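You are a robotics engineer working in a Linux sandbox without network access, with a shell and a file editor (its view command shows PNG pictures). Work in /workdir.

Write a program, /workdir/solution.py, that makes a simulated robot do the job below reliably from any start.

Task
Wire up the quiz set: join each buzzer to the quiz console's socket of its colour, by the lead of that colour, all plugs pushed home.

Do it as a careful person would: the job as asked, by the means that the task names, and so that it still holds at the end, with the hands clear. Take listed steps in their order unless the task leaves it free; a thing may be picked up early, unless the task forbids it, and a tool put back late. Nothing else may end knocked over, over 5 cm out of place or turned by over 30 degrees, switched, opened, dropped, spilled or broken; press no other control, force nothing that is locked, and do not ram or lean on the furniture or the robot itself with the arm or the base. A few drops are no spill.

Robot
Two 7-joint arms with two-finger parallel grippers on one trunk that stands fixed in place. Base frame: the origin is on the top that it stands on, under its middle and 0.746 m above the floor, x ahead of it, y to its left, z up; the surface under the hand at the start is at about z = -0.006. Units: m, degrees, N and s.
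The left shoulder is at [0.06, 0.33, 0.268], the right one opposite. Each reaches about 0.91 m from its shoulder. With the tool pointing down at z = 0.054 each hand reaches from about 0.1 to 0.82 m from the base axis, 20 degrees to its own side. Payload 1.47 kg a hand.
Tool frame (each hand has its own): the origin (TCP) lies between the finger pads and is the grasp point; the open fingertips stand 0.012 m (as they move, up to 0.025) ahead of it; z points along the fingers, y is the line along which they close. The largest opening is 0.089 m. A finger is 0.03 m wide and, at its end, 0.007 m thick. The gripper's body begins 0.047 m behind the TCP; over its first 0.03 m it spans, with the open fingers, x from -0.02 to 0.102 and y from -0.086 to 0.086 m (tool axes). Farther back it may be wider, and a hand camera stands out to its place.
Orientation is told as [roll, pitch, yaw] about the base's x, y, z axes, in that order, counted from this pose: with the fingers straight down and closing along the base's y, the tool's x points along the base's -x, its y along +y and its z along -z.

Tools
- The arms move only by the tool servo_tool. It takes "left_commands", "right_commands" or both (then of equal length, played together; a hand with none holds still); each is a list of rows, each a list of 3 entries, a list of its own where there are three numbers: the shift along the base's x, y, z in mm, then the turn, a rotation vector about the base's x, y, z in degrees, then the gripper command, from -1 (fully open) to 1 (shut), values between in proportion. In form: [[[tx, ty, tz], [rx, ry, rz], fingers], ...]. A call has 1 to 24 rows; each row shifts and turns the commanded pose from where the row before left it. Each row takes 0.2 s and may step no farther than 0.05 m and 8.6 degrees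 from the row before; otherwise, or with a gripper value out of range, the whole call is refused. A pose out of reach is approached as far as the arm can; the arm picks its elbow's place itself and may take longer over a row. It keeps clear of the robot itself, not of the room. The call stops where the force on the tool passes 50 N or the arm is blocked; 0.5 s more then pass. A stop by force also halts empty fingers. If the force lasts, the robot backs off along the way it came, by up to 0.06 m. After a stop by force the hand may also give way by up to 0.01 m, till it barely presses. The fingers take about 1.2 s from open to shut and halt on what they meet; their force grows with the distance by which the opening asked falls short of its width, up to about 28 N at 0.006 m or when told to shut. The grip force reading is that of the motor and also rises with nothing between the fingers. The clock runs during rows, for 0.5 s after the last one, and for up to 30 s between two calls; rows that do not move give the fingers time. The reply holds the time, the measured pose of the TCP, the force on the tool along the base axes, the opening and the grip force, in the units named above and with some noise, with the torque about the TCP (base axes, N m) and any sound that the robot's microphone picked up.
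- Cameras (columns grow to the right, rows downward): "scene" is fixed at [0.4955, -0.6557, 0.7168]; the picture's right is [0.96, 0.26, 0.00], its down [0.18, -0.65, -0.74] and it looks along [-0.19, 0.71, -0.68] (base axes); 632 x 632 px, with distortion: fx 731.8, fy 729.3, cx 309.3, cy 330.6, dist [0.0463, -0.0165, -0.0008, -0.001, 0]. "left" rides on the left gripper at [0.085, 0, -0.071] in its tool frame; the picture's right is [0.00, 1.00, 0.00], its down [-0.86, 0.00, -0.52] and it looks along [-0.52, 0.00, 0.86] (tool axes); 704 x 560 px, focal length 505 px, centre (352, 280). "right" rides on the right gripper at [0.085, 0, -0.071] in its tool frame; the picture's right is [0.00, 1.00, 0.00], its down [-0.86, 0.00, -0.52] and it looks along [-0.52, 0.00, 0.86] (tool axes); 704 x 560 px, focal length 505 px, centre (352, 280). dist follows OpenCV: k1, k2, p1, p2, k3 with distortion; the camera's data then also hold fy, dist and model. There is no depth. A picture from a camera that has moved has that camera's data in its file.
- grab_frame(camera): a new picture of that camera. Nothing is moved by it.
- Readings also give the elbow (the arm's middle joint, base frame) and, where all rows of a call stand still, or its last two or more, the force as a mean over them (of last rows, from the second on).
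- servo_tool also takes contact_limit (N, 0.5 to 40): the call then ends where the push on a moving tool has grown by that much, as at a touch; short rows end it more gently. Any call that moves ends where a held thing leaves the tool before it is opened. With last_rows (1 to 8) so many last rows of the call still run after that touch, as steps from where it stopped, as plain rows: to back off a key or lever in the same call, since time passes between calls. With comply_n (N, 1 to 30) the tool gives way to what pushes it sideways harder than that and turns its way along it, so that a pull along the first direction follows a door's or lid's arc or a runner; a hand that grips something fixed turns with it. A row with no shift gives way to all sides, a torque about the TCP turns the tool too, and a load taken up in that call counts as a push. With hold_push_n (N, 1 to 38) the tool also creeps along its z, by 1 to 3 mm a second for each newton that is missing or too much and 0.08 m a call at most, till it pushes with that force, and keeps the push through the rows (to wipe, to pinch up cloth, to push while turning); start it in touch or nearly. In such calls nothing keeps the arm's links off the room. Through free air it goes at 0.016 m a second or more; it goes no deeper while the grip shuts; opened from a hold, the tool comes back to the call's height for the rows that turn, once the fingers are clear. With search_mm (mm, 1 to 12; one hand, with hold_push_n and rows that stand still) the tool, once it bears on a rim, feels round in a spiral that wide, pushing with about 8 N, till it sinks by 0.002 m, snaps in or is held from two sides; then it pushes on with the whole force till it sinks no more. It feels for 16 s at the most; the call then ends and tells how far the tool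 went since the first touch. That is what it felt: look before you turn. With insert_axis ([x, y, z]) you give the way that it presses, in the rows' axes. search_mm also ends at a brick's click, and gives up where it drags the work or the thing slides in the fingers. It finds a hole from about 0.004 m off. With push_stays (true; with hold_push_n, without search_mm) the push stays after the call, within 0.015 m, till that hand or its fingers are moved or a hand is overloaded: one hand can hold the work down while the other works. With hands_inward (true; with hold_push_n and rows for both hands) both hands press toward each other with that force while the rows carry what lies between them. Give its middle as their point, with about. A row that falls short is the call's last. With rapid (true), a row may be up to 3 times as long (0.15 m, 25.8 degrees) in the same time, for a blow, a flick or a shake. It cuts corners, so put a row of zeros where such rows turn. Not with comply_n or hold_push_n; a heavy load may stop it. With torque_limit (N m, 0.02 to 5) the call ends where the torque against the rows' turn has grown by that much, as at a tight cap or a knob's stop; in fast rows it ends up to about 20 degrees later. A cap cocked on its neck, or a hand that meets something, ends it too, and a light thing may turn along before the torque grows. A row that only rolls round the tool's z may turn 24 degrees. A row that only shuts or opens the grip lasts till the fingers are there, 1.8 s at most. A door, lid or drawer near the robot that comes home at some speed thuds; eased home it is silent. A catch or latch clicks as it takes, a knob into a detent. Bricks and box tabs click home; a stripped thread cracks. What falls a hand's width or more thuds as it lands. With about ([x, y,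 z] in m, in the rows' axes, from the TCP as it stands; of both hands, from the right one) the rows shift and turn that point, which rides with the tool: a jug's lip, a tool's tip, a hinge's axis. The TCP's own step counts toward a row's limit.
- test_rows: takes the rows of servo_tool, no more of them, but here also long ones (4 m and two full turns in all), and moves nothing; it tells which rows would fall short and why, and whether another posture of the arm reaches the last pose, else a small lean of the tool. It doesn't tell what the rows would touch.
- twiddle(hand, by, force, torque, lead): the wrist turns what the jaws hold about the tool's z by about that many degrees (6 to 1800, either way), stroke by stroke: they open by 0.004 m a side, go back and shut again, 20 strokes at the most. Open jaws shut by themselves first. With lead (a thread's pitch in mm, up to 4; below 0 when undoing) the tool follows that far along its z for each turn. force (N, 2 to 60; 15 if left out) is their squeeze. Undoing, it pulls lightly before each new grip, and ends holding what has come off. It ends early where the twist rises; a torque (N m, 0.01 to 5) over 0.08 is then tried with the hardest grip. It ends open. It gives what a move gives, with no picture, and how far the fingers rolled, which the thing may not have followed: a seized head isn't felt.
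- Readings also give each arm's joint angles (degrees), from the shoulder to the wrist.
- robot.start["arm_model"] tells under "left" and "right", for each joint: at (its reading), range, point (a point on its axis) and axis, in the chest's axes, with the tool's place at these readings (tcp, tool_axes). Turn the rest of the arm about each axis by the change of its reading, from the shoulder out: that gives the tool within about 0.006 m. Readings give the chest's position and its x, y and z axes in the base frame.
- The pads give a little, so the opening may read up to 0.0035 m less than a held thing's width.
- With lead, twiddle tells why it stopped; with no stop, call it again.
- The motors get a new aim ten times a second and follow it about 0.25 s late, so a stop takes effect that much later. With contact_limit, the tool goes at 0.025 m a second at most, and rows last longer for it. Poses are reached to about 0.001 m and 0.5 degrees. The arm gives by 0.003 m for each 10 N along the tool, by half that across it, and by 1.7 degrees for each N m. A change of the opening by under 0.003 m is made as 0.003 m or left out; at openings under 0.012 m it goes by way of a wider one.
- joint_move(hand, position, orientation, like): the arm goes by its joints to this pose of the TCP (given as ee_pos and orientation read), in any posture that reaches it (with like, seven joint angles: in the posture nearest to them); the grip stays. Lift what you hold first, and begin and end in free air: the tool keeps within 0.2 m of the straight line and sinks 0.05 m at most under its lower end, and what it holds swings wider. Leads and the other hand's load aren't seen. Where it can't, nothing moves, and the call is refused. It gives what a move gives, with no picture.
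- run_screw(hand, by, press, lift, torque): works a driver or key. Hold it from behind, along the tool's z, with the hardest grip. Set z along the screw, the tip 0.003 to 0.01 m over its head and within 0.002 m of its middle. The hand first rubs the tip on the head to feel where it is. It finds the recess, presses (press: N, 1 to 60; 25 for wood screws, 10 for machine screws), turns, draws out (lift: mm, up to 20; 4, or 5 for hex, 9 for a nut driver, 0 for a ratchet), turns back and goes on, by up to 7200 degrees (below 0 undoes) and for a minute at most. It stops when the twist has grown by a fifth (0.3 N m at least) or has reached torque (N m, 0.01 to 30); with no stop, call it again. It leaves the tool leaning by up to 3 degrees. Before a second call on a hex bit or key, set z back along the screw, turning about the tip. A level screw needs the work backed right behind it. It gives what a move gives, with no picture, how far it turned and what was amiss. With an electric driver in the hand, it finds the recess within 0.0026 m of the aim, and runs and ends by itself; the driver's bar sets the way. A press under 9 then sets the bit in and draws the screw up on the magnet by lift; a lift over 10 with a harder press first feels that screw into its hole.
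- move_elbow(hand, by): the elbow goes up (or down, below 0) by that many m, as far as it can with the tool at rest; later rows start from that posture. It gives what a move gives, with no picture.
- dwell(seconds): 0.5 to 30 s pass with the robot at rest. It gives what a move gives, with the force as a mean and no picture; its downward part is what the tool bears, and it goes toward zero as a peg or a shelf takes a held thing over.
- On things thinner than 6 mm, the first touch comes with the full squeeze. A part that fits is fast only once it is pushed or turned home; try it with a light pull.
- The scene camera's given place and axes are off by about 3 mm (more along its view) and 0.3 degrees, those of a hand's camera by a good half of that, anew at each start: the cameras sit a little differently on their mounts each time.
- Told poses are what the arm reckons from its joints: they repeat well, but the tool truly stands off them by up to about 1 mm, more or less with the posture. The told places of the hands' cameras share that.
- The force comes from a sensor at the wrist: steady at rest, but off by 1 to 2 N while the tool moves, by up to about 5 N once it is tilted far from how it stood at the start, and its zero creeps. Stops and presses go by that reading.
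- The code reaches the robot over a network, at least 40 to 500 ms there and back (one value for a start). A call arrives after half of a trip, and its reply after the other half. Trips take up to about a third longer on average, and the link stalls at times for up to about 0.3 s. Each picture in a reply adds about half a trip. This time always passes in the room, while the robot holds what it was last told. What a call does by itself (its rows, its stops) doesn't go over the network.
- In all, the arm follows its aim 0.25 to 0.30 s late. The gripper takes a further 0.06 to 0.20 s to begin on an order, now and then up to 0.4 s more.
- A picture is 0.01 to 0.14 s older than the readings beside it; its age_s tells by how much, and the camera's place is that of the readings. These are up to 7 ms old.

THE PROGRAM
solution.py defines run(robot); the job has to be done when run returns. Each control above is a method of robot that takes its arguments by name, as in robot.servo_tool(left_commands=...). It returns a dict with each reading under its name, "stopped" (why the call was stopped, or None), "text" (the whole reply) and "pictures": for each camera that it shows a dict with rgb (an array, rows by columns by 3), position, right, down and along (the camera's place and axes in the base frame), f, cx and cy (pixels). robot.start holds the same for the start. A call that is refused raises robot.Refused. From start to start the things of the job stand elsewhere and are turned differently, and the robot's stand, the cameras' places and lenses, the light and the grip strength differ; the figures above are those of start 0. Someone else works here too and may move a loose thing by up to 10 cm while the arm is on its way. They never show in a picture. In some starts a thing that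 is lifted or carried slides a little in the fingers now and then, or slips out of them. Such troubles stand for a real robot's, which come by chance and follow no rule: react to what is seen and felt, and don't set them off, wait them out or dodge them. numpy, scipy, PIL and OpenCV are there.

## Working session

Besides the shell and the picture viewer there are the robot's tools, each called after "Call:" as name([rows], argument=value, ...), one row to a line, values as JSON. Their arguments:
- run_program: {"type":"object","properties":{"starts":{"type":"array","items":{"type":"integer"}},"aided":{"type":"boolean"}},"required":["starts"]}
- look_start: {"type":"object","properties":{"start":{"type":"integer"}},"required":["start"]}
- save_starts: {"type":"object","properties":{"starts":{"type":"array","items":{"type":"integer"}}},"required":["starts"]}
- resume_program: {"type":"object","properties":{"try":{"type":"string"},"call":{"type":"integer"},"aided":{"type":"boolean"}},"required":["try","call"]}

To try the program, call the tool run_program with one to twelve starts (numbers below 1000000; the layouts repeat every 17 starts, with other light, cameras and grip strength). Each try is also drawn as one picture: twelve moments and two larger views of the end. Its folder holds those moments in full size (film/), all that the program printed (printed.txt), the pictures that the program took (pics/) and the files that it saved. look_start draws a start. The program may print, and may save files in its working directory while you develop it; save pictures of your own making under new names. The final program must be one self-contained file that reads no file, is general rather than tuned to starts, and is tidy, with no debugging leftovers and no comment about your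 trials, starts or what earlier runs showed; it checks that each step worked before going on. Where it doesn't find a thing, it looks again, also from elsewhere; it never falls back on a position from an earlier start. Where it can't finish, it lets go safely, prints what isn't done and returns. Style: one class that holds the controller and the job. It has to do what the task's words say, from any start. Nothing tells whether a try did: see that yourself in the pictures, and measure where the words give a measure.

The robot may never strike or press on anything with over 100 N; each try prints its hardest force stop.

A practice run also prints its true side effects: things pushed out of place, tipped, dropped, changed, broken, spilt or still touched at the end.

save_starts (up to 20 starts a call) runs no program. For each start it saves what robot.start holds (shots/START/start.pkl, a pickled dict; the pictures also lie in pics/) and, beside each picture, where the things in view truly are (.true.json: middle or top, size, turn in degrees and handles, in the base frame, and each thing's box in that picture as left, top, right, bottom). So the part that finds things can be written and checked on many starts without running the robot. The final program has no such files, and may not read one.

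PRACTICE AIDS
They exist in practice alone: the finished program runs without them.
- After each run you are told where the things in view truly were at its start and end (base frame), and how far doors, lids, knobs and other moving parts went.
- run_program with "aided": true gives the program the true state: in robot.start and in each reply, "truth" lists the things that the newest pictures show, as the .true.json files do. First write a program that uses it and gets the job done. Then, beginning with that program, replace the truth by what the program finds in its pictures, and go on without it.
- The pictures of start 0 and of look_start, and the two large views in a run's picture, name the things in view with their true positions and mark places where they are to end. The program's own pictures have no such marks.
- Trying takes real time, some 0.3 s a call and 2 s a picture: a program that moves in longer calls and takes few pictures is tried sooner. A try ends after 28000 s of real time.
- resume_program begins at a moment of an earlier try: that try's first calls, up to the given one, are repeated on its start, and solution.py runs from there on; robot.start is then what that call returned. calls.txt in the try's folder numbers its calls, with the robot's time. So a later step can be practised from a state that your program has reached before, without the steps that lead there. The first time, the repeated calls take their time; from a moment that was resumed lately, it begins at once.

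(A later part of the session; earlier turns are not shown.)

```bash
cd /workdir && cat src/c_job.py
```

```text
# ---------------------------------------------------------------- the job

class QuizWiring:
    """Drives both arms and does the job."""

    def __init__(self, robot):
        self.robot = robot
        self.state = robot.start
        arms = robot.start["arm_model"]
        chest = np.array(robot.start["chest position"])
        self.shoulder = {hand: chest + arms[hand]["point"][0] for hand in HANDS}
        self.wrist_sense = {hand: np.sign(arms[hand]["axis"][6][2]) for hand in HANDS}
        self.opening = dict.fromkeys(HANDS, FULL_OPENING)
        self.table = -0.006                 # until it has been seen, then touched
        self.table_touched = False
        self.seen_table = {}                # its height as each hand's camera has it
        self.seen_middle = dict.fromkeys(HANDS, 0.0)    # and where that has the middle between the fingers
        self.scale = 1.0                    # of the plugs and the console against their usual sizes
        self.row = None                     # a point under the sockets, and the way into them
        self.domes, self.sockets, self.plugs = {}, {}, []
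        self.setbacks = []                  # grasps that came to nothing
        self.snapped = False

    # ------------------------------------------------------------ the arms

    def pose(self, hand):
        """The measured pose, with the yaw wound as the wrist is."""
        lean = Rotation.from_euler("xyz", self.state[hand + "_orientation"], degrees=True).as_matrix()
        pose = pose_of(self.state[hand + "_ee_pos"], lean @ TOOL_DOWN)
        wound = np.pi + self.wrist_sense[hand] * self.state[hand + "_joint angles"][6] * DEG
        pose[5] += 2 * np.pi * round((wound - self.winding(hand, pose)) / (2 * np.pi))
        return pose

    def force(self, hand):
        return np.array(self.state[hand + "_contact_force"])

    def flange(self, hand, pose):
        """From the shoulder to where the last joint's axis passes the wrist."""
        return pose[:3] - 0.247 * tool_axes(pose)[:, 2] - self.shoulder[hand]

    def winding(self, hand, pose):
        """The yaw against the arm's own direction; the last joint's travel is from nought to a full turn."""
        return pose[5] - bearing(self.flange(hand, pose))

    def strain(self, hand, pose):
        """How far the elbow must swing to make up for the last joint; infinite if out of reach."""
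        axes, flange = tool_axes(pose), self.flange(hand, pose)
        stretch = np.linalg.norm(flange - 0.076 * unit(flange - (flange @ axes[:, 2]) * axes[:, 2]))
        camera = pose[:3] + axes @ CAMERA_PLACE
        shoulders = np.array(list(self.shoulder.values()))
        if (stretch > 0.640 or apart(pose, shoulders).min() < 0.215 or apart(camera, shoulders).min() < 0.15
                or apart(pose, np.zeros(2)) < 0.125 or apart(camera, np.zeros(2)) < 0.11):
            return np.inf
        beyond = max(0.0, abs(self.winding(hand, pose) - np.pi) - 170 * DEG)
        return beyond if beyond <= np.interp(stretch, [0.42, 0.52, 0.62], [38, 28, 3]) * DEG else np.inf

    def windings(self, hand, pose):
        """The pose with each winding of the wrist that reaches it, and the cost of that."""
        now = self.winding(hand, self.pose(hand))
        for turns in (-1, 0, 1, 2):
            wound = np.array([*pose[:5], wrap(pose[5]) + 2 * np.pi * turns])
            if abs(self.winding(hand, wound) - np.pi) < 215 * DEG and np.isfinite(strain := self.strain(hand, wound)):
                yield wound, strain + 0.03 * abs(self.winding(hand, wound) - now)

    def send(self, hand, steps, **options):
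        """Plays rows of (shift, turn); tells whether they ran to their end."""
        fingers = float(np.clip(1 - 2 * self.opening[hand] / FULL_OPENING, -1, 1))
        rows = [[(1000 * step[:3]).tolist(), (step[3:] / DEG).tolist(), fingers] for step in steps]
        for first in range(0, len(rows), 24):
            self.state = self.robot.servo_tool(**{hand + "_commands": rows[first:first + 24]}, **options)
            self.snapped |= "snap" in str(self.state.get("heard"))
            if self.state["stopped"]:
                return False
        return True

    def path(self, hand, start, goal, pace):
        """Rows along a line that bends round the arm's own column and the mast."""
        count = max(1, int(np.linalg.norm(goal[:3] - start[:3]) / pace))
        ends = self.winding(hand, start), self.winding(hand, goal)
        while True:
            poses = np.linspace(start, goal, count + 1)
            for pose, winding in zip(poses[1:-1], np.linspace(*ends, count + 1)[1:-1]):
                for centre, room in ((self.shoulder[hand][:2], 0.25), (np.zeros(2), 0.16)):
                    room = min(room, apart(start, centre), apart(goal, centre))
                    pose[:2] = centre + (pose[:2] - centre) * max(1.0, room / apart(pose, centre))
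                pose[5] += winding - self.winding(hand, pose)
            axes = Rotation.from_matrix([tool_axes(pose) for pose in poses])
            steps = np.hstack([np.diff(poses[:, :3], axis=0), (axes[1:] * axes[:-1].inv()).as_rotvec()])
            if np.linalg.norm(steps[:, :3], axis=1).max() <= pace and np.linalg.norm(steps[:, 3:], axis=1).max() < 8.4 * DEG:
                return list(steps)
            count += 1

    def move(self, hand, *goals, pace=0.045, rest=0, **options):
        """Goes through the poses in turn; tells whether it got to the last one."""
        steps, start = [], self.pose(hand)
        for goal in goals:
            steps += [np.zeros(6)] * bool(steps) + self.path(hand, start, goal, pace)
            start = goal
        finished = self.send(hand, steps + [np.zeros(6)] * rest, **options)
        miss = self.pose(hand) - goals[-1]
        return finished and np.linalg.norm(miss[:3]) < 0.005 and np.linalg.norm(miss[3:]) < 3 * DEG

    def settle(self, hand, goal):
        """A short move that is made once more if it ends off the mark."""
        arrived = self.move(hand, goal, pace=0.01, rest=1)
        if arrived and np.linalg.norm(self.pose(hand)[:3] - goal[:3]) > 0.0008:
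            arrived = self.move(hand, goal, pace=0.01, rest=1)
        return arrived

    def travel(self, hand, goal, pace=0.045):
        """Goes up, across above the boxes and down."""
        start, height = self.pose(hand), self.table + TRAVEL_HEIGHT
        stops = [shifted(end, UP * (height - end[2])) for end in (start, goal) if height - end[2] > 0.006]
        return self.move(hand, *stops, goal, pace=pace, rest=1)

    def set_fingers(self, hand, opening):
        self.opening[hand] = opening
        self.send(hand, [np.zeros(6)])
        return self.state[hand + "_grip_width"]

    def tuck_elbow(self, hand):
        """Brings an elbow that has swung out back over its arm."""
        pose = self.pose(hand)
        elbow = np.array(self.state[hand + "_elbow"]) - self.shoulder[hand]
        aside = elbow @ heading(bearing(self.flange(hand, pose)) + np.pi / 2)
        if abs(aside) > 0.07 and self.strain(hand, pose) == 0:
            self.state = self.robot.move_elbow(hand=hand, by=0.2)

    def make_room(self, hand, *places):
        """Takes the other arm away from where this one is about to go."""
        other = HANDS[1 - HANDS.index(hand)]

        def arm(side, place):
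            return np.linspace(self.shoulder[side][:2], place[:2], 9)[3:]

        mine = np.vstack([arm(hand, place) for place in (*places, self.pose(hand))])

        def gap(place):
            return min(0.36, apart(arm(other, place)[:, None], mine).min())

        now = self.pose(other)
        if gap(now) > 0.3:
            return
        spots = placed(block(np.linspace(-0.35, 0.0, 6), np.linspace(-0.48, 0.48, 17), (0,)), self.row.origin, self.row.yaw)
        spots = [spot for spot in spots if 0.36 < apart(spot, self.shoulder[other]) < 0.62 and spot[0] > 0.25]
        spot = max(spots, key=lambda each: gap(each) - 0.05 * apart(each, now))
        if gap(spot) > gap(now) + 0.02:
            winding = np.clip(self.winding(other, now), 40 * DEG, 320 * DEG)
            self.travel(other, np.array([*spot[:2], self.table + 0.24, 0, 0, winding + bearing(spot - self.shoulder[other])]))
            self.tuck_elbow(other)

    # ------------------------------------------------------------ looking

    def picture(self, camera):
        view = make_view(self.robot.grab_frame(camera=camera)["pictures"][camera])
        view.hand = camera
        return view

    def viewpoints(self, hand, targets, yaw, distance, slant):
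        """Poses that aim the camera at each target, turned from this yaw no more than need be, and their cost."""
        best = np.inf, None
        for swing, lean in product(np.array([0, -12, 12, -25, 25, -40, 40, -55, 55]) * DEG, (slant, max(slant, 40 * DEG))):
            tilt = heading(yaw + swing + np.pi / 2) * (CAMERA_SLANT - lean)
            axes = tool_axes([0, 0, 0, *tilt[:2], yaw + swing])
            offset = distance * (UP * np.cos(lean) - heading(yaw + swing) * np.sin(lean)) - axes @ CAMERA_PLACE
            poses = [np.array([*(target + offset), *tilt[:2], yaw + swing]) for target in targets]
            for first, cost in self.windings(hand, poses[0]):
                wound = [np.array([*pose[:5], first[5]]) for pose in poses]
                cost += 2 * sum(self.strain(hand, pose) for pose in wound) + 0.5 * abs(swing) + lean - slant
                cost += 1.5 * abs(np.linalg.norm(self.flange(hand, first)) - 0.45)
                if cost < best[0]:
                    best = cost, wound
        return best

    def look_at(self, targets, yaw, distance, slant, hands=HANDS):
        """A picture of each target, taken by the hand that gets there best."""
        (_, poses), hand = min(((self.viewpoints(hand, targets, yaw, distance, slant), hand) for hand in hands),
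                               key=lambda each: each[0][0])
        views = []
        for pose in poses or ():
            self.make_room(hand, pose)
            self.opening[hand] = FULL_OPENING
            self.travel(hand, pose)
            self.tuck_elbow(hand)
            views.append(self.picture(hand))
        return views

    def note_domes(self, views):
        for view in views:
            for colour, place in find_domes(view, self.table):
                self.domes.setdefault(colour, []).append(place)
        if len(self.domes) > 1:
            places = np.array([self.dome(colour) for colour in self.domes])
            centre = places.mean(axis=0)
            way = np.cross(np.linalg.svd(places - centre)[2][0], UP)
            way *= np.sign(way @ centre)
            self.row = Record(origin=(centre - DOME_SETBACK * way) * [1, 1, 0], yaw=bearing(way))

    def dome(self, colour):
        places = np.array(self.domes[colour])
        return places[apart(places[:, None], places).sum(axis=1).argmin()]

    def along_row(self, point):
        return (point - self.row.origin) @ heading(self.row.yaw + np.pi / 2)

    def row_point(self, along, ahead, height):
        return placed((-ahead, along, height), self.row.origin + UP * self.table, self.row.yaw)

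    def find_row(self):
        """Finds the four buzzers by their buttons, and so the row that the boxes stand in."""
        self.note_domes(make_view(self.state["pictures"][camera]) for camera in ("right", "left", "scene"))
        for pitch, hand in product((20 * DEG, -15 * DEG), HANDS):
            if len(self.domes) < 2:
                pose = self.pose(hand)
                self.move(hand, np.array([*pose[:2], 0.38, *heading(pose[5] + np.pi / 2)[:2] * pitch, pose[5]]))
                self.note_domes([self.picture(hand), self.picture("scene")])
        for beyond, distance in ((0.05, 0.36), (0.3, 0.42), (0.0, 0.28)):
            if 2 <= len(self.domes) < 4:
                spread = [self.along_row(self.dome(colour)) for colour in self.domes]
                ends = [self.row_point(along, -DOME_SETBACK, DOME_HEIGHT) for along in (min(spread) - beyond, max(spread) + beyond)]
                for end in sorted(ends, key=np.linalg.norm):
                    if len(self.domes) < 4:
                        self.note_domes(self.look_at([end], self.row.yaw, distance, 30 * DEG) + [self.picture("scene")])
        if len(self.domes) < 4:
            raise RuntimeError("not all four buzzers were found")

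    def sight_sockets(self, spot, hands=HANDS, distance=0.22, slant=50 * DEG):
        """Looks at the sockets round a spot from two places and works out where they are."""
        aside = 0.045 * heading(self.row.yaw + np.pi / 2)
        for view in self.look_at([spot - aside, spot + aside], self.row.yaw, distance, slant, hands):
            for colour, place, edge in find_discs(view, self.table):
                if abs((place - self.row.origin) @ heading(self.row.yaw)) < 0.06:
                    box = "buzzer" if apart(place, self.dome(colour)) < 0.08 else "console"
                    socket = self.sockets.setdefault((colour, box), Record(
                        colour=colour, box=box, place=place, yaw=self.row.yaw, sightings={}, seen={},
                        looked=set(), filled=False, snapped=False, pressed=False, checked=False, doubts=0))
                    if not socket.seen or apart(place, socket.place) < 0.025:
                        self.add_sighting(socket, view, place, edge)
        self.fit_row()

    def add_sighting(self, socket, view, place, edge):
        sightings = socket.sightings.setdefault(view.hand, [])
        sightings[:] = sightings[-2:] + [(view.eye, edge)]
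        if max(np.linalg.norm(eye - view.eye) for eye, _ in sightings) > 0.04:
            centre, yaw, radius, misfit = fit_disc(sightings, place, self.row.yaw)
            if misfit < 0.0007 and 0.85 < radius / DISC_RADIUS < 1.2 and abs(yaw - self.row.yaw) < 30 * DEG:
                socket.place = socket.seen[view.hand] = centre
                socket.yaw, socket.radius = yaw, radius

    def fit_row(self):
        """The console's direction and size, and the table's height, from the sockets measured so far."""
        console = [socket for socket in self.sockets.values() if socket.box == "console" and socket.seen]
        for hand in HANDS:
            places = sorted((socket.seen[hand] for socket in console if hand in socket.seen), key=self.along_row)
            if len(places) == 4:
                self.scale = apart(places[0], places[3]) / (3 * SOCKET_PITCH)
                self.console = Record(origin=np.mean(places, axis=0),
                                      yaw=self.row.yaw + wrap(bearing(places[3] - places[0]) - np.pi / 2 - self.row.yaw))
            if heights := [socket.seen[hand][2] for socket in self.sockets.values() if hand in socket.seen]:
                self.seen_table[hand] = np.median(heights) - SOCKET_HEIGHT * self.scale
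        for socket in console if self.console else ():
            socket.yaw = self.console.yaw
        if self.seen_table and not self.table_touched:
            self.table = np.mean(list(self.seen_table.values()))
< truncated lines 267-525 >
...h < 0.003:
            self.send(hand, [np.array([0, 0, TIP_CLEARANCE, 0, 0, 0])])
        grasp.width = self.set_fingers(hand, 0.0)
        if not -0.0035 < grasp.width - 2 * RADII[grasp.part] * self.scale < 0.002:
            return False
        if not (grasp.leaning or grasp.crowded) and (touch < 0.001 or not self.table_touched):
            self.table, self.table_touched = self.table + touch, True
        elif not grasp.leaning:
            grasp.front[2] += self.pose(hand)[2] - grasp.pose[2]
        grasp.pose = self.pose(hand)
        return True

    def holding(self, grasp):
        return self.state[grasp.hand + "_grip_width"] > 0.6 * grasp.width

    def let_go(self, hand, opening=0.028):
        """Opens the fingers a little and draws them away."""
        self.set_fingers(hand, max(opening, self.opening[hand]))
        pose = self.pose(hand)
        clear = shifted(pose, -0.03 * tool_axes(pose)[:, 2])
        self.move(hand, clear, shifted(clear, UP * max(0.0, self.table + TRAVEL_HEIGHT - clear[2])), pace=0.03)

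    def overlaid(self, plug):
        """Whether a cord or a seated plug may lie over this plug's pin."""
        middle = plug_line(plug, self.scale, 0.011)[0]
        pin = plug_line(plug, self.scale, *np.linspace(0, PIN_LENGTH + 0.006, 8))
        seated = [socket.place - np.outer((0, 0.045), heading(socket.yaw)) for socket in self.sockets.values() if socket.filled]
        return (any(clutter(plug, (), self.scale, middle, plug.yaw, 0.008, height) > 10 for height in (0.008, 0.018, 0.028))
                or any(distance_to_line(pin, line).min() < 0.014 for line in seated))

    def dipped(self, pose, way, back, rise, dip):
        """A pose drawn back against a way and up, with what points along that way dipped."""
        tipped = pose_of(pose[:3] - back * way + rise * UP, turn(np.cross(UP, way) * dip) @ tool_axes(pose))
        tipped[5] = pose[5] + wrap(tipped[5] - pose[5])
        return tipped

    def draw_out(self, grasp):
        """Slides what is held out from under whatever lies on it."""
        hand, way, stops = grasp.hand, heading(grasp.plug.yaw) * (-1 if grasp.part == "pin" else 1), []
        for back, rise, dip in ((0.015, 0.005, 0), (0.03, 0.010, 6), (0.045, 0.014, 12), (0.06, 0.035, 18)):
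            poses = [self.dipped(grasp.pose, way, back, rise, share * dip * DEG * (grasp.part == "barrel")) for share in (1, 0)]
            poses = [pose for pose in poses if np.isfinite(self.strain(hand, pose)) and not self.collides(pose, grasp.width)]
            if not poses:
                break
            stops.append(poses[0])
        if stops:
            self.move(hand, *stops, pace=0.008)

    def shed(self, grasp):
        """Draws the held plug back with its pin dipped, so that a cord on the pin slides off."""
        hand, way = grasp.hand, heading(grasp.socket.yaw)
        start = self.aimed(grasp, grasp.socket, STAND_OFF, grasp.roll)
        for dip, back in product(np.array([55, 40, 25]) * DEG, (0.1, 0.05, 0.0)):
            stops = [self.dipped(start, way, 0.3 * back, 0.07, 0), self.dipped(start, way, 0.3 * back, 0.1, dip),
                     self.dipped(start, way, back, 0.08, dip), self.dipped(start, way, back, 0.1, 0)]
            if all(np.isfinite(self.strain(hand, stop)) for stop in stops):
                return self.move(hand, *stops, pace=0.02)
        return True

    def lay_down(self, grasp):
        """Puts what is held where it is easier to take, or else where it was."""
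        hand, pose = grasp.hand, self.resting_place(grasp)
        self.make_room(hand, pose)
        for goal in (pose, grasp.pose):
            if self.holding(grasp) and self.travel(hand, shifted(goal, 0.03 * UP), pace=0.02):
                self.lower(hand, goal)
                break
        self.let_go(hand, grasp.opening)

    def check_grip(self, grasp):
        """Measures how the plug sits in the fingers; tells whether that will do, and whether a cord is on its pin."""
        view, pose = self.picture(grasp.hand), self.pose(grasp.hand)
        front, dip, sureness = fit_held(view, grasp.plug.colour, pose, grasp.front, np.arcsin(grasp.axis[2]), self.scale)
        if sureness < 0.25 or abs(dip) > 18 * DEG or not -0.036 < front[0] < -0.012:
            return False, False
        grasp.front, grasp.axis = front, held_axes(dip + 0.5 * DEG)
        self.seen_middle[grasp.hand] = front[1]
        return True, cord_on_pin(view, pose, front, dip, self.scale)

    def press(self, hand, way, limit, reach, unloaded):
        """Pushes straight, giving way to the sides, up to a snap, a force or a depth; then eases off."""
        start, told, aside = self.pose(hand)[:3], np.zeros(3), np.zeros(3)
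        force = np.zeros(3)
        for _ in range(40):
            push = -force @ way
            if self.snapped or push > limit or (self.pose(hand)[:3] - start) @ way > reach:
                break
            aside = 0.5 * aside + 0.00025 * (force + push * way)
            step = aside + way * np.clip(0.0003 * (limit + 3 - push), 0.001, 0.003)
            if self.send(hand, [np.append(step, np.zeros(3)), np.zeros(6)]):
                told = told + step
            elif "left the tool" in self.state["stopped"]:
                told = self.pose(hand)[:3] - start
            else:
                return
            force = self.force(hand) - unloaded
        self.send(hand, [np.append(0.45 * (self.pose(hand)[:3] - start - told), np.zeros(3))] * 2)

    def push_in(self, grasp):
        """Feels the held plug into its socket and presses it on; tells whether it went well in."""
        hand, socket = grasp.hand, grasp.socket
        way, mouth = heading(socket.yaw), self.aimed(grasp, socket, 0.0, grasp.roll)
        self.settle(hand, shifted(mouth, -0.005 * way))
        unloaded, self.snapped = self.force(hand), False
        self.send(hand, [np.zeros(6)] * 8, hold_push_n=12, search_mm=5, insert_axis=way.tolist())
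        depth, *aside = (self.pose(hand) - mouth)[:3] @ turn(UP * socket.yaw)
        if not self.snapped and (depth < 0.005 or np.linalg.norm(aside) > 0.007 or not self.holding(grasp)):
            return False
        self.press(hand, way, GRIP_PUSH, PIN_LENGTH * self.scale + 0.004 - depth, unloaded)
        return self.snapped or (self.pose(hand) - mouth)[:3] @ way > 0.014

    def plug_in(self, grasp):
        """Carries a held plug to its socket and pushes it home; tells whether it is in."""
        hand, socket = grasp.hand, grasp.socket
        arrived = self.travel(hand, self.aimed(grasp, socket, STAND_OFF, grasp.roll), pace=0.025)
        sheds = pushes = 0
        while arrived and self.holding(grasp) and pushes < 2:
            fit, hooked = self.check_grip(grasp)
            if not fit:
                break
            if hooked and sheds < 2:
                sheds += 1
                arrived = self.shed(grasp) and self.travel(hand, self.aimed(grasp, socket, STAND_OFF, grasp.roll), pace=0.025)
            elif self.push_in(grasp):
                socket.filled, socket.snapped, socket.pressed = True, self.snapped, False
                self.let_go(hand)
                if not socket.snapped:
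                    self.make_sure(socket, self.read_table(self.picture(hand)))
                return socket.filled
            else:
                pushes += 1
                self.move(hand, self.aimed(grasp, socket, STAND_OFF, grasp.roll), pace=0.01, rest=1)
        if self.holding(grasp):
            self.lay_down(grasp)
        else:
            self.let_go(hand)
        return False

    def straddle(self, socket, gap, behind):
        """Brings open fingers round the plug in a socket, that far behind its front; gives the grasp if it can."""
        options = []
        for hand in HANDS:
            front = self.as_seen(hand, [-behind, 0, FINGER_REACH - 0.0065])
            for pose, cost in self.windings(hand, np.array([*(socket.place - 0.05 * heading(socket.yaw)), 0, 0, socket.yaw])):
                options.append(Record(hand=hand, pose=pose, front=front, axis=held_axes(0.0), socket=socket, part="barrel", opening=0.028))
        for option in options:
            option.roll, cost = self.way_in(option, socket)
            option.cost = cost + 0.3 * (option.hand not in socket.seen) + apart(socket.place, self.pose(option.hand))
        grasp = min(options, key=lambda option: option.cost, default=None)
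        if not grasp or np.isinf(grasp.cost):
            return None
        pose = self.aimed(grasp, socket, gap - PIN_LENGTH * self.scale, grasp.roll)
        self.make_room(grasp.hand, pose)
        self.opening[grasp.hand] = grasp.opening
        if self.travel(grasp.hand, pose, pace=0.03) and self.settle(grasp.hand, pose):
            return grasp
        self.let_go(grasp.hand)
        return None

    def push_from_behind(self, socket, gap):
        """Presses a plug home by the back of its barrel, with the fingers loosely round its boot."""
        socket.pressed = True
        if grasp := self.straddle(socket, gap, BARREL_LENGTH * self.scale + 0.019):
            self.set_fingers(grasp.hand, 0.0087 * self.scale)
            self.snapped = False
            self.press(grasp.hand, heading(socket.yaw), HARD_PUSH, gap + 0.01, self.force(grasp.hand))
            socket.snapped |= self.snapped
            self.let_go(grasp.hand)

    def plug_in_afresh(self, socket, gap, view):
        """Pulls out a plug that won't go home, frees its pin and pushes it in again."""
        if grasp := self.straddle(socket, gap, 0.023):
            hand, way = grasp.hand, heading(socket.yaw)
            grasp.width = self.set_fingers(hand, 0.0)
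            self.press(hand, -way, HARD_PUSH, PIN_LENGTH * self.scale + 0.005 - gap, self.force(hand))
            if not self.holding(grasp) or (socket.place - self.pose(hand)[:3]) @ way < 0.05:
                self.let_go(hand)
                return
            socket.filled = False
            drop = UP * (BARREL_RADIUS - SOCKET_HEIGHT) * self.scale
            grasp.plug = Record(colour=socket.colour, front=socket.place - 0.1 * way + drop, yaw=socket.yaw, view=view)
            grasp.plug.cord = plug_line(grasp.plug, self.scale, -0.04, -0.1)
            grasp.pose = shifted(self.aimed(grasp, socket, 0.1 - PIN_LENGTH * self.scale, grasp.roll), drop)
            self.shed(grasp)
            self.plug_in(grasp)

    def make_sure(self, socket, view):
        """Looks whether a socket's plug is home, and takes the next step toward that if it isn't."""
        gap = seat_gap(view, socket, self.seen_place(socket, view.hand), self.scale)
        socket.checked = False
        if gap is None:
            socket.doubts += 1
            empty = any(colour == socket.colour and apart(place, socket.place) < 0.015 for colour, place, _ in find_discs(view, view.table))
            if empty or (socket.doubts > 2 and not socket.snapped):
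                socket.filled, socket.doubts = False, 0
            socket.checked = socket.doubts > 2
        elif gap < SEAT_TOLERANCE * (socket.snapped + socket.pressed) and (socket.snapped or socket.pressed):
            socket.checked = True
        elif not socket.pressed or gap > 0.012:
            self.push_from_behind(socket, max(gap, 0.0))
        else:
            self.plug_in_afresh(socket, gap, view)

    def inspect(self, slant):
        """Looks at all the plugs that are taken to be in; tells whether each one was home."""
        sockets = sorted(self.sockets.values(), key=lambda socket: self.along_row(socket.place))
        groups = [[socket] for socket in sockets if socket.box == "buzzer"]
        groups.insert(len(groups) // 2, [socket for socket in sockets if socket.box == "console"])
        for group in groups:
            for view in self.look_at([np.mean([socket.place for socket in group], axis=0)], self.row.yaw, 0.22, slant):
                self.read_table(view)
                for socket in group:
                    if socket.filled:
                        self.make_sure(socket, view)
        return all(socket.checked for socket in sockets)

    def step(self, grasp):
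        """Looks again at the chosen plug and, if the plan still stands, carries it out."""
        hand, colour = grasp.hand, grasp.plug.colour
        if grasp.socket and hand not in {*grasp.socket.seen, *grasp.socket.looked}:
            grasp.socket.looked.add(hand)
            self.sight_sockets(grasp.socket.place, [hand])
        near = [plug for plug in self.close_look(hand, grasp.pose)
                if plug.colour == colour and apart(plug.front, grasp.plug.front) < 0.012]
        fresh = self.plan(near, [hand])
        if (not fresh or apart(fresh.pose, grasp.pose) > 0.03 or abs(fresh.pose[5] - grasp.pose[5]) > 40 * DEG
                or fresh.cost > grasp.cost + 0.8 or (fresh.socket and hand not in {*fresh.socket.seen, *fresh.socket.looked})):
            grasp.weight = 0.2
            self.setbacks.append(grasp)
            return
        self.make_room(hand, fresh.pose, *([fresh.socket.place] if fresh.socket else []))
        done = False
        if not self.pick(fresh):
            self.let_go(hand, fresh.opening)
        else:
            if fresh.part != "barrel" or self.overlaid(fresh.plug):
                self.draw_out(fresh)
            if fresh.socket:
                done = self.plug_in(fresh)
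            else:
                self.lay_down(fresh)
        self.plugs = [plug for plug in self.plugs if plug is not fresh.plug]
        if done:
            self.setbacks = [each for each in self.setbacks if each.plug.colour != colour]
        else:
            self.setbacks.append(fresh)
            self.close_look(hand, self.pose(hand))

    def wire_up(self):
        blind = rounds = 0
        for _ in range(60):
            if not self.open_sockets():
                if self.inspect((30, 15, 42)[rounds % 3] * DEG) or (rounds := rounds + 1) > 5:
                    return
                continue
            grasp = self.plan(self.plugs)
            if len(self.plugs) < len(self.open_sockets()) and not (grasp and grasp.cost < REGRASP_COST):
                self.survey(thorough=blind > 0)
                grasp = self.plan(self.plugs)
            if grasp:
                blind = 0
                self.step(grasp)
            elif (blind := blind + 1) > 3:
                return
            else:
                self.plugs = []

    def run(self):
        try:
            self.find_row()
            self.find_sockets()
            self.wire_up()
        except (RuntimeError, self.robot.Refused) as trouble:
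            print("Stopped early:", trouble)
        missing = [f"{colour} {box}" for colour, box in product(COLOURS, ("buzzer", "console"))
                   if not getattr(self.sockets.get((colour, box)), "checked", False)]
        print("Not plugged in: " + ", ".join(missing) if missing else "All eight plugs are home.")


def run(robot):
    QuizWiring(robot).run()
```

```bash
cd /workdir && sed -n 264,530p src/c_job.py
```

```text
            socket.yaw = self.console.yaw
        if self.seen_table and not self.table_touched:
            self.table = np.mean(list(self.seen_table.values()))

    def find_sockets(self):
        """Measures all eight sockets: between the buzzers first, then at each one and past the row's ends."""
        self.console = None
        stations = np.sort([self.along_row(self.dome(colour)) for colour in COLOURS])
        between = (stations[1:] + stations[:-1]) / 2
        for along in between:
            self.sight_sockets(self.row_point(along, 0, SOCKET_HEIGHT))
        for distance, slant in ((0.19, 56 * DEG), (0.25, 42 * DEG)):
            for colour in COLOURS:
                if not getattr(self.sockets.get((colour, "buzzer")), "seen", None):
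                    spot = self.row_point(self.along_row(self.dome(colour)), 0, SOCKET_HEIGHT)
                    self.sight_sockets(spot, HANDS, distance, slant)
            wide = np.diff(stations) > 0.25
            for along in between[wide] if wide.any() else stations[[0, 3]] + [-0.2, 0.2]:
                if not self.console:
                    self.sight_sockets(self.row_point(along, 0, SOCKET_HEIGHT), HANDS, distance + 0.02, slant)
        self.sockets = {key: socket for key, socket in self.sockets.items() if socket.seen}
        if not self.console:
            raise RuntimeError("the console's sockets were not found")

    def seen_place(self, socket, hand):
        """Where a socket is according to a hand's camera."""
        height = self.seen_table.get(hand, self.table) + SOCKET_HEIGHT * self.scale
        return socket.seen.get(hand, np.array([*socket.place[:2], height]))

    def as_seen(self, hand, point):
        """Where a point between the fingers is according to that hand's camera."""
        return np.array([point[0], self.seen_middle[hand], point[2] + self.table - self.seen_table.get(hand, self.table)])

    def solids(self):
        """What stands on the table, as (foot, yaw, back and front, half width, bottom and top)."""
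        size = self.scale
        solids = [(self.console.origin, self.console.yaw, (0, 0.128 * size), 0.106 * size, (0, 0.063 * size)),
                  (np.zeros(3), 0.0, (-0.11, 0.072), 0.035, (0, 0.125)), (np.zeros(3), 0.0, (-0.055, 0.055), 0.055, (0, 0.07))]
        for socket in self.sockets.values():
            if socket.box == "buzzer":
                solids += [(socket.place, socket.yaw, (0, 0.087 * size), 0.043 * size, (0, 0.055 * size)),
                           (socket.place, socket.yaw, (0.008, 0.079 * size), 0.036 * size, (0, 0.082 * size))]
            if socket.filled:
                solids.append((socket.place, socket.yaw, (-0.04 * size, 0), 0.0075 * size, (0.02 * size, 0.036 * size)))
        return [(np.array([*foot[:2], self.table]), *rest) for foot, *rest in solids]

    def collides(self, pose, opening, margin=0.003):
        """Whether the hand would meet a box or a seated plug on its way down to this pose."""
        points = pose[:3] + hand_points(opening) @ tool_axes(pose).T
        for foot, yaw, (back, front), half, (_, top) in self.solids():
            if apart(foot, pose) < 0.3:
                x, y, z = ((points - foot) @ turn(UP * yaw)).T
                if ((x > back - margin) & (x < front + margin) & (abs(y) < half + margin) & (z < top + margin)).any():
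                    return True
        return False

    def read_table(self, view):
        """Adds to a hand's picture what each pixel shows."""
        pose, table = self.pose(view.hand), self.seen_table.get(view.hand, self.table)
        solids = [placed(block(length, (-half, half), heights), [*foot[:2], table], yaw)
                  for foot, yaw, length, half, heights in self.solids()]
        fingers = pose[:3] + hand_blocks(self.state[view.hand + "_grip_width"])[2:] @ tool_axes(pose).T
        view.span = 0.01 * view.focal / np.linalg.norm(at_height(view, view.middle, table) - view.eye)
        view.hidden = covered(view, solids, 2) | covered(view, fingers, 8)
        view.maps = colour_maps(view, view.hidden, view.span)
        view.things = np.max([view.maps[colour] for colour in COLOURS], axis=0) * ~view.hidden
        view.table = table
        return view

    def note_plugs(self, view):
        """Renews what is known of the loose plugs in a picture's field."""
        self.read_table(view)
        found = []
        for colour in COLOURS:
            plugs = [plug for plug in find_plugs(view, colour, view.table, self.scale)
                     if -0.62 < (plug.front - self.row.origin) @ heading(self.row.yaw) < 0.15]
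            found += plugs[:len(self.open_sockets(colour))]
        for plug in found:
            sharpen_plug(plug, self.scale)
            plug.cord, plug.holds = trace_cord(plug, self.scale), {}

        def still_there(plug):
            if any(new.colour == plug.colour and apart(new.front, plug.front) < 0.012 for new in found):
                return False
            ends = project(view, plug_line(plug, self.scale, 0, -0.04))
            return sample(np.float32(view.hidden), ends, outside=1.0).max() > 0

        known = found + [plug for plug in self.plugs if still_there(plug)]
        self.plugs = [plug for colour in COLOURS
                      for plug in [each for each in known if each.colour == colour][:len(self.open_sockets(colour))]]
        return found

    def open_sockets(self, colour=None):
        return [socket for socket in self.sockets.values() if not socket.filled and colour in (None, socket.colour)]

    def survey(self, thorough):
        """Looks over the table before the row for the plugs that are missing."""
        stations = [(along, 0.13, 0.40, 18) for along in (0.27, 0.0, -0.27)]
        if thorough:
            stations = ([(along, 0.07, 0.27, 35) for along in np.linspace(-0.36, 0.36, 5)]
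                        + [(along, 0.33, 0.42, 5) for along in (0.3, 0.0, -0.3)])
        for along, ahead, distance, slant in stations:
            if len(self.plugs) < len(self.open_sockets()):
                for view in self.look_at([self.row_point(along, ahead, 0)], self.row.yaw, distance, slant * DEG):
                    self.note_plugs(view)

    # ------------------------------------------------------------ planning

    def spots_to_hold(self, plug, part):
        """Places for the fingers on a plug's barrel, its pin or its cord, the freest and handiest first."""
        if part not in plug.holds:
            scale, spots = self.scale, []
            if part == "cord":
                low = plug.cord * [1, 1, 0] + UP * (plug.view.table + CORD_RADIUS)
                places = [(0.02 * index, low[index - 2:index + 3].mean(axis=0), bearing(low[index - 2] - low[index + 2]))
                          for index in range(3, len(low) - 3, 2)]
            else:
                stations = (0.018, 0.025) if part == "pin" else (-0.020, -0.0175, -0.024, -0.028)
                places = [(8 * abs(along - stations[0]), plug_line(plug, scale, along)[0], plug.yaw) for along in stations]
            for (cost, middle, yaw), (slack, aside) in product(places, ((0.006, 0), (0.003, 0), (0.003, -0.0015), (0.003, 0.0015))):
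                opening = 2 * (max(RADII[part] * scale, 0.004) + slack)
                middle = middle + aside * heading(yaw + np.pi / 2)
                lying, raised = (clutter(plug, self.plugs, scale, middle, yaw, opening, height) for height in (0.004, 0.016))
                cost += 0.1 * (slack < 0.004) + 30 * abs(aside) + min(0.4, raised / 60) + (lying > 10) * (2 + lying / 150)
                spots.append(Record(cost=cost, middle=middle, yaw=yaw, opening=opening, crowded=lying > 10))
            plug.holds[part] = spots
        return plug.holds[part]

    def mishaps(self, plug, hand, middle):
        """What speaks against a grasp, from those that came to nothing."""
        return sum(grasp.weight * (0.15 + 0.15 * (grasp.hand == hand) + (apart(grasp.middle, middle) < 0.003))
                   for grasp in self.setbacks if grasp.plug.colour == plug.colour)

    def grasps(self, plug, hand, part, backwards=False):
        """The best way for a hand to take a part of a lead, for each winding of the wrist."""
        spots = [(spot.cost + self.mishaps(plug, hand, spot.middle), spot) for spot in self.spots_to_hold(plug, part)]
        for cost, spot in sorted(spots, key=lambda each: each[0]):
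            height = spot.middle[2] - plug.view.table
            for lean in np.array([0, 5, 10] if part == "cord" else [0, 5, 10, 15]) * DEG:
                tilt = lean * heading(bearing(spot.middle - self.shoulder[hand]) - np.pi / 2)
                pose = np.array([0, 0, 0, *tilt[:2], spot.yaw + np.pi * backwards])
                axes = tool_axes(pose)
                corner = 0.015 * abs(axes[2, 0]) + (spot.opening / 2 + 0.007) * abs(axes[2, 1])
                depth = FINGER_REACH - (height - TIP_CLEARANCE - corner) / np.cos(lean)
                pose[:3] = np.array([*spot.middle[:2], self.table + height]) - depth * axes[:, 2]
                ways = list(self.windings(hand, pose))
                if ways and not self.collides(pose, spot.opening):
                    front = np.array([*plug.front[:2], self.table + BARREL_RADIUS * self.scale])
                    return [Record(plug=plug, hand=hand, part=part, pose=wound, socket=None, weight=1.0, leaning=lean > 0,
                                   middle=spot.middle, opening=spot.opening, crowded=spot.crowded,
                                   front=self.as_seen(hand, (front - pose[:3]) @ axes), axis=heading(plug.yaw) @ axes,
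                                   cost=cost + extra + 2 * lean + 0.3 * backwards) for wound, extra in ways]
                if ways:
                    break
        return []

    def aimed(self, grasp, socket, gap, roll):
        """The pose that holds the plug in line with a socket, with its tip that far before it."""
        way, axes = heading(socket.yaw), tool_axes([0, 0, 0, 0, 0, socket.yaw])
        axes = turn(way * roll) @ Rotation.align_vectors(way, axes @ grasp.axis)[0].as_matrix() @ axes
        front = self.seen_place(socket, grasp.hand) - (PIN_LENGTH * self.scale + gap) * way
        pose = pose_of(front - axes @ grasp.front, axes)
        pose[5] = grasp.pose[5] + wrap(pose[5] - grasp.pose[5])
        return pose

    def way_in(self, grasp, socket):
        """The least roll about the plug's axis with which the arm reaches into a socket, and the cost."""
        for roll in np.array([0, -7, 7, -14, 14, -21, 21, -28, 28]) * DEG:
            strain = max(self.strain(grasp.hand, self.aimed(grasp, socket, gap, roll))
                         for gap in (STAND_OFF, -PIN_LENGTH - 0.004))
            if np.isfinite(strain):
                return roll, strain + abs(roll)
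        return 0.0, np.inf

    def detour(self, plug, socket):
        """What it costs to bring this plug to this socket: the way, and the loose plugs its cord may fall on."""
        cost = apart(plug.front, socket.place)
        near, far = socket.place - np.outer((0.04, 0.11), heading(socket.yaw))
        cord = np.vstack([plug_line(plug, 1.0, -0.04, 0), near, far, plug_line(plug, 1.0, -0.13)])
        for other in self.plugs:
            if other is not plug:
                gap = distance_to_line(plug_line(other, self.scale, PIN_LENGTH, 0, -BARREL_LENGTH), cord).min()
                cost += 0.35 * np.exp(-(gap / 0.025) ** 2)
        for mate, other in product(self.plugs, self.open_sockets(plug.colour)):
            if mate is not plug and mate.colour == plug.colour and other is not socket:
                cost += 0.5 * ((self.along_row(plug.front) > self.along_row(mate.front))
                               != (self.along_row(socket.place) > self.along_row(other.place)))
        return cost

    def plan(self, plugs, hands=HANDS):
        """The best grasp of one of these plugs; its socket is None where the plug must be moved first."""
        options = []
        for plug, hand in product(plugs, hands):
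            for grasp, socket in product(self.grasps(plug, hand, "barrel"), self.open_sockets(plug.colour)):
                roll, cost = self.way_in(grasp, socket)
                cost += (grasp.cost + self.detour(plug, socket) + apart(socket.place, self.shoulder[hand])
                         + 0.3 * apart(plug.front, self.pose(hand)))
                options.append(Record(**{**vars(grasp), "socket": socket, "roll": roll, "cost": cost}))
        if min((option.cost for option in options), default=np.inf) > REGRASP_COST:
            for plug, hand, part, backwards in product(plugs, hands, RADII, (False, True)):
                for grasp in self.grasps(plug, hand, part, backwards):
                    grasp.cost += REGRASP_COST + 0.2 * (part != "barrel") + apart(plug.front, self.shoulder[hand])
                    options.append(grasp)
        return min((option for option in options if np.isfinite(option.cost)), key=lambda option: option.cost, default=None)

    def resting_place(self, grasp):
        """A pose that lays the held plug down in the open, where a hand can take it to a socket."""
        plug, sockets = grasp.plug, self.open_sockets(grasp.plug.colour)
        around = placed(block(np.arange(-0.055, 0.035, 0.004), np.arange(-0.028, 0.029, 0.004), (0,)), np.zeros(3), 0)
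        places = []
        for along, ahead, swing in product(np.arange(-0.36, 0.37, 0.03), np.arange(0.07, 0.26, 0.03), (0, -25 * DEG, 25 * DEG)):
            front, yaw = self.row_point(along, ahead, BARREL_RADIUS * self.scale), self.row.yaw + swing
            if apart(front, plug.front) < 0.3:
                points = placed(around, front, yaw)
                taken = sample(plug.view.things, project(plug.view, points), outside=0.05)
                taken[distance_to_line(points, np.vstack([plug.front + 0.002 * heading(plug.yaw), plug.cord])) < 0.01] = 0
                backward = (plug.front - front) @ heading(plug.yaw)
                cost = (8 * taken.mean() + apart(front, plug.front) + 0.1 * abs(swing)
                        + 0.7 * min(apart(front, socket.place) for socket in sockets)
                        + 4 * max(0.0, 0.05 - backward) * (grasp.part == "cord"))
                places.append((cost, front, yaw))
        for _, front, yaw in sorted(places, key=lambda place: place[0])[:150]:
            spin = turn(UP * wrap(yaw - plug.yaw))
            pose = np.array([*(front + spin @ (grasp.pose[:3] - plug.front))[:2], grasp.pose[2],
                             *(spin @ [*grasp.pose[3:5], 0])[:2], grasp.pose[5] + wrap(yaw - plug.yaw)])
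            if np.isfinite(self.strain(grasp.hand, pose)) and not self.collides(pose, 0.03):
                laid = Record(colour=plug.colour, front=front, yaw=yaw, view=Record(table=self.table))
                laid.holds = {"barrel": [Record(cost=0, middle=plug_line(laid, self.scale, -0.02)[0], yaw=yaw,
                                                opening=0.03, crowded=False)]}
                if any(np.isfinite(self.way_in(again, socket)[1]) for hand in HANDS
                       for again in self.grasps(laid, hand, "barrel") for socket in sockets):
                    return pose
        return grasp.pose

    # ------------------------------------------------------------ handling

    def close_look(self, hand, pose):
        """The plugs seen from straight above a pose."""
        above = np.array([*pose[:2], self.table + 0.135, *pose[3:]])
        self.make_room(hand, above)
        self.opening[hand] = 0.06
        self.travel(hand, above)
        self.tuck_elbow(hand)
        return self.note_plugs(self.picture(hand))

    def lower(self, hand, pose):
        """Comes down gently till the hand touches something near this pose; tells whether it did."""
        if not self.move(hand, shifted(pose, 0.016 * UP), pace=0.025):
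            return False
        self.move(hand, shifted(pose, -0.008 * UP), pace=0.002, contact_limit=3)
        return bool(self.state["stopped"])

    def pick(self, grasp):
        """Takes hold as planned; tells whether the right thing is between the fingers."""
        hand = grasp.hand
        self.opening[hand] = grasp.opening
        if not (self.move(hand, shifted(grasp.pose, 0.07 * UP), rest=2) and self.lower(hand, grasp.pose)):
            return False
        touch = self.pose(hand)[2] + TIP_CLEARANCE - grasp.pose[2]
        if touch > (0.003 if self.table_touched and not (grasp.crowded or grasp.leaning) else 0.006):
            return False
        if touch < 0.003:
            self.send(hand, [np.array([0, 0, TIP_CLEARANCE, 0, 0, 0])])
        grasp.width = self.set_fingers(hand, 0.0)
        if not -0.0035 < grasp.width - 2 * RADII[grasp.part] * self.scale < 0.002:
            return False
        if not (grasp.leaning or grasp.crowded) and (touch < 0.001 or not self.table_touched):
```

```bash
cd /workdir && cat src/a_head.py
```

```text
"""Wires up a quiz set: each buzzer to the console's socket of its colour.

Lengths are in metres and angles in radians unless a name says otherwise.
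A hand's pose is [x, y, z, tilt about x, tilt about y, yaw]; its yaw is not
wrapped, so that it also tells how far the wrist is wound.
"""
from itertools import product
from types import SimpleNamespace as Record

import cv2
import numpy as np
from scipy.optimize import least_squares, minimize
from scipy.spatial.transform import Rotation

HANDS = ("left", "right")
COLOURS = ("red", "yellow", "green", "blue")
DEG = np.pi / 180
UP = np.array([0.0, 0.0, 1.0])
TOOL_DOWN = np.diag([-1.0, 1.0, -1.0])

# The gripper.
FULL_OPENING = 0.0887
FINGER_REACH = 0.0249       # from the TCP to the tips of nearly shut fingers
FINGER_PROFILE = (((0.0, 0.007), (0.018, 0.007)), ((0.018, 0.013), (0.038, 0.013)),      # (from the tip,
                  ((0.036, 0.020), (0.058, 0.038)), ((0.058, 0.038), (0.085, 0.044)))    # thickness)
CAMERA_PLACE = np.array([0.085, 0.0, -0.071])
CAMERA_SLANT = 31.1 * DEG   # of its view against the fingers

# Usual sizes of the things; they are scaled by what is measured.
SOCKET_HEIGHT = 0.028
SOCKET_PITCH = 0.0471
DISC_RADIUS = 0.0133
DOME_HEIGHT = 0.066
DOME_SETBACK = 0.043
PIN_LENGTH, PIN_RADIUS = 0.0277, 0.00305
BARREL_LENGTH, BARREL_RADIUS = 0.028, 0.00705
BOOT_LENGTH, BOOT_RADII = 0.010, (0.00365, 0.0028)
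CORD_RADIUS = 0.0023
RADII = {"barrel": BARREL_RADIUS, "pin": PIN_RADIUS, "cord": CORD_RADIUS}

TRAVEL_HEIGHT = 0.12        # of the TCP over the table: the fingers clear the buttons
TIP_CLEARANCE = 0.0007      # of the fingertips over the table as they close
STAND_OFF = 0.03            # from a pin to its socket while the grip is checked
SEAT_TOLERANCE = 0.002      # of the gap seen between a plug and its socket
GRIP_PUSH = 24              # N: the most that a plug is pushed with by friction
HARD_PUSH = 40              # N: the most that it is pushed with from behind
REGRASP_COST = 2.0          # of having to lay a plug down and take it again


# ---------------------------------------------------------------- geometry

def unit(vector):
    return vector / np.linalg.norm(vector, axis=-1, keepdims=True)


def heading(yaw):
    return np.array([np.cos(yaw), np.sin(yaw), 0.0])


def bearing(vector):
    return np.arctan2(vector[1], vector[0])


def wrap(angle):
    return (angle + np.pi) % (2 * np.pi) - np.pi


def apart(a, b):
    """The distance between two points as seen from above."""
    return np.linalg.norm(np.asarray(a)[..., :2] - np.asarray(b)[..., :2], axis=-1)


def turn(rotation_vector):
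    return Rotation.from_rotvec(rotation_vector).as_matrix()


def tool_axes(pose):
    return turn([pose[3], pose[4], 0.0]) @ turn(UP * pose[5]) @ TOOL_DOWN


def pose_of(position, axes):
    normal = np.cross(UP, -axes[:, 2])
    tilt = normal / np.sinc(np.arccos(np.clip(-axes[2, 2], -1, 1)) / np.pi)
    return np.array([*position, *tilt[:2], bearing(-(turn(-tilt) @ axes)[:, 0])])


def shifted(pose, shift):
    return pose + np.concatenate([shift, np.zeros(3)])


def block(xs, ys, zs):
    return np.array(list(product(xs, ys, zs)))


def placed(points, origin, yaw):
    """Points that are given along, across and above a heading, in the base frame."""
    return origin + np.asarray(points) @ turn(UP * yaw).T


def distance_to_line(points, corners):
    """How far each point lies from a chain of straight pieces, as seen from above."""
    starts, steps = corners[:-1, :2], np.diff(corners[:, :2], axis=0)
    offsets = points[:, None, :2] - starts
    shares = np.clip((offsets * steps).sum(axis=2) / (steps ** 2).sum(axis=1), 0, 1)
    return np.linalg.norm(offsets - shares[..., None] * steps, axis=2).min(axis=1)


def hand_blocks(opening):
    """The gripper and its camera as convex blocks in the tool frame."""
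    half = opening / 2
    tip = FINGER_REACH - 0.013 * (opening / FULL_OPENING) ** 3
    sections = [[((-0.021, 0.021), (-0.045, 0.045), -0.047), ((-0.038, 0.038), (-0.055, 0.055), -0.120)],
                [((0.066, 0.104), (-0.022, 0.022), -0.046), ((0.066, 0.104), (-0.022, 0.022), -0.095)]]
    for side, (lower, upper) in product((-1, 1), FINGER_PROFILE):
        sections.append([((-0.015, 0.015), (side * half, side * (half + thickness)), tip - back)
                         for back, thickness in (lower, upper)])
    return np.array([np.vstack([block(xs, ys, (z,)) for xs, ys, z in pair]) for pair in sections])


def hand_points(opening):
    """Points all over the gripper, in the tool frame."""
    shares = np.array([(1 - share, share) for share in np.linspace(0, 1, 5)])
    weights = np.einsum("ai,bj,ck->abcijk", shares, shares, shares).reshape(-1, 8)
    return (weights @ hand_blocks(opening)).reshape(-1, 3)


# ---------------------------------------------------------------- pictures

def make_view(picture):
    """A picture as an ideal pinhole camera would have taken it."""
    lens = np.array([[picture["f"], 0, picture["cx"]],
                     [0, picture.get("fy", picture["f"]), picture["cy"]], [0, 0, 1.0]])
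    rgb = np.ascontiguousarray(picture["rgb"][..., :3])
    if picture.get("dist") is not None:
        rgb = cv2.undistort(rgb, lens, np.array(picture["dist"], float))
    axes = np.array([picture[name] for name in ("right", "down", "along")], float)
    return Record(rgb=rgb.astype(np.float32), eye=np.array(picture["position"], float), matrix=lens @ axes,
                  focal=lens[0, 0], middle=lens[:2, 2])


def project(view, points):
    image = (points - view.eye) @ view.matrix.T
    return image[..., :2] / np.maximum(image[..., 2:], 1e-3)


def rays(view, pixels):
    return unit(np.insert(np.asarray(pixels, float), 2, 1.0, axis=-1) @ np.linalg.inv(view.matrix).T)


def meet_plane(eye, directions, point, normal):
    return eye + directions * ((point - eye) @ normal / (directions @ normal))[..., None]


def at_height(view, pixels, height):
    return meet_plane(view.eye, rays(view, pixels), UP * height, UP)


def sample(image, pixels, outside=0.0):
    """The image's values at these pixels, interpolated."""
    flat = np.asarray(pixels, np.float32).reshape(-1, 2)
    grid = np.resize(flat, (-(-len(flat) // 1024), 1024, 2)) if len(flat) > 1024 else flat[None]
    values = cv2.remap(image, grid, None, cv2.INTER_LINEAR, borderValue=(outside,) * 4)
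    return values.reshape(-1, *image.shape[2:])[:len(flat)].reshape(np.shape(pixels)[:-1] + image.shape[2:])


def ramp(values, low, high):
    return np.clip((values - low) / (high - low), 0, 1).astype(np.float32)


def strength(rgb, colour):
    """How much of a colour there is; about nought on black and grey."""
    weights = {"red": (1, -1.4, 0), "yellow": (0, 1, -1), "green": (-1, 1, 0), "blue": (-1, 0, 1)}
    return rgb @ np.float32(weights[colour])


def colour_name(rgb):
    red, green, blue = rgb
    if red < max(green, blue):
        return "green" if green > blue else "blue"
    return "yellow" if green - blue > 0.46 * (red - min(green, blue)) else "red"


def ellipse_points(ellipse, scale, count=72):
    """Points round a centre, on an OpenCV ellipse that is enlarged by each scale."""
    centre, size, degrees = ellipse
    angles = np.arange(count) * 2 * np.pi / count
    ring = np.stack([np.cos(angles), np.sin(angles)], 1) * size / 2 @ turn(UP * degrees * DEG)[:2, :2].T
    return np.array(centre) + np.multiply.outer(scale, ring)


def round_patches(view, colour):
    """Ellipses of one colour on a dark ground."""
    level = cv2.GaussianBlur(strength(view.rgb, colour), (0, 0), 1.0)
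    found = []
    for threshold in np.geomspace(7, 170, 16):
        for outline in cv2.findContours(np.uint8(level > threshold), cv2.RETR_LIST, cv2.CHAIN_APPROX_NONE)[0]:
            if not 50 < len(outline) < 800 or cv2.contourArea(outline, True) > -150:
                continue
            ellipse = centre, size, degrees = cv2.fitEllipse(outline)
            if min(size) < 0.25 * max(size):
                continue
            local = (outline[:, 0] - np.array(centre)) @ turn(UP * degrees * DEG)[:2, :2]
            misfit = np.std(np.linalg.norm(2 * local / size, axis=1))
            if misfit > 0.05:
                continue
            inside, outside = sample(level, ellipse_points(ellipse, np.array([0.7, 1.3])))
            tint = np.median(sample(view.rgb, ellipse_points(ellipse, 0.7)), axis=0)
            if colour_name(tint) == colour and np.percentile(outside, 60) < 0.45 * np.median(inside) < 1.4 * threshold:
                middle = np.median(sample(view.rgb, ellipse_points(ellipse, 0.08)), axis=0)
                found.append(Record(ellipse=ellipse, misfit=misfit, level=level, centre=np.array(centre),
                                    hollow=strength(middle, colour) < 0.5 * np.median(inside)
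                                    and middle.max() < tint.max()))
    patches = []
    for patch in sorted(found, key=lambda each: each.misfit):
        if all(apart(patch.centre, other.centre) > min(other.ellipse[1]) / 2 for other in patches):
            patches.append(patch)
    return patches


def find_domes(view, table):
    """The buzzers' buttons in a picture, as (colour, place)."""
    for colour in COLOURS:
        for patch in round_patches(view, colour):
            rim = at_height(view, ellipse_points(patch.ellipse, 1.0), table + DOME_HEIGHT)
            width, length = sorted(cv2.fitEllipse(np.float32(rim[:, :2] * 1000))[1])
            if 50 < width < 80 and length < 1.5 * width:
                yield colour, rim.mean(axis=0)


def find_discs(view, table):
    """The sockets in a picture, as (colour, rough place, rays to the edge of the coloured disc)."""
    for colour in COLOURS:
        for patch in round_patches(view, colour):
            place = at_height(view, patch.centre, table + SOCKET_HEIGHT)
            rim = rays(view, ellipse_points(patch.ellipse, 1.0))
            radius = np.linalg.norm(rim - rim.mean(axis=0), axis=1).max() * np.linalg.norm(place - view.eye)
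            if not patch.hollow or not 0.75 < radius / DISC_RADIUS < 1.35:
                continue
            spokes = ellipse_points(patch.ellipse, np.linspace(0.8, 1.2, 41))
            profile = sample(patch.level, spokes)
            fall = np.maximum(profile[:-1] - profile[1:], 0) ** 3 + 1e-9
            edge = ((spokes[:-1] + spokes[1:]) / 2 * fall[..., None]).sum(axis=0) / fall.sum(axis=0)[:, None]
            yield colour, place, rays(view, edge)


def fit_disc(sightings, place, yaw):
    """An upright disc through the edges seen from several places: centre, yaw, radius, misfit."""
    def misses(guess):
        edges = [meet_plane(eye, edge, guess[:3], heading(guess[3])) for eye, edge in sightings]
        return np.linalg.norm(np.vstack(edges) - guess[:3], axis=1) - guess[4]

    fit = least_squares(misses, [*place, yaw, DISC_RADIUS], loss="soft_l1", f_scale=2e-4,
                        x_scale=[1e-3, 1e-3, 1e-3, 0.05, 1e-3])
    return fit.x[:3], fit.x[3], fit.x[4], np.median(np.abs(fit.fun))
```

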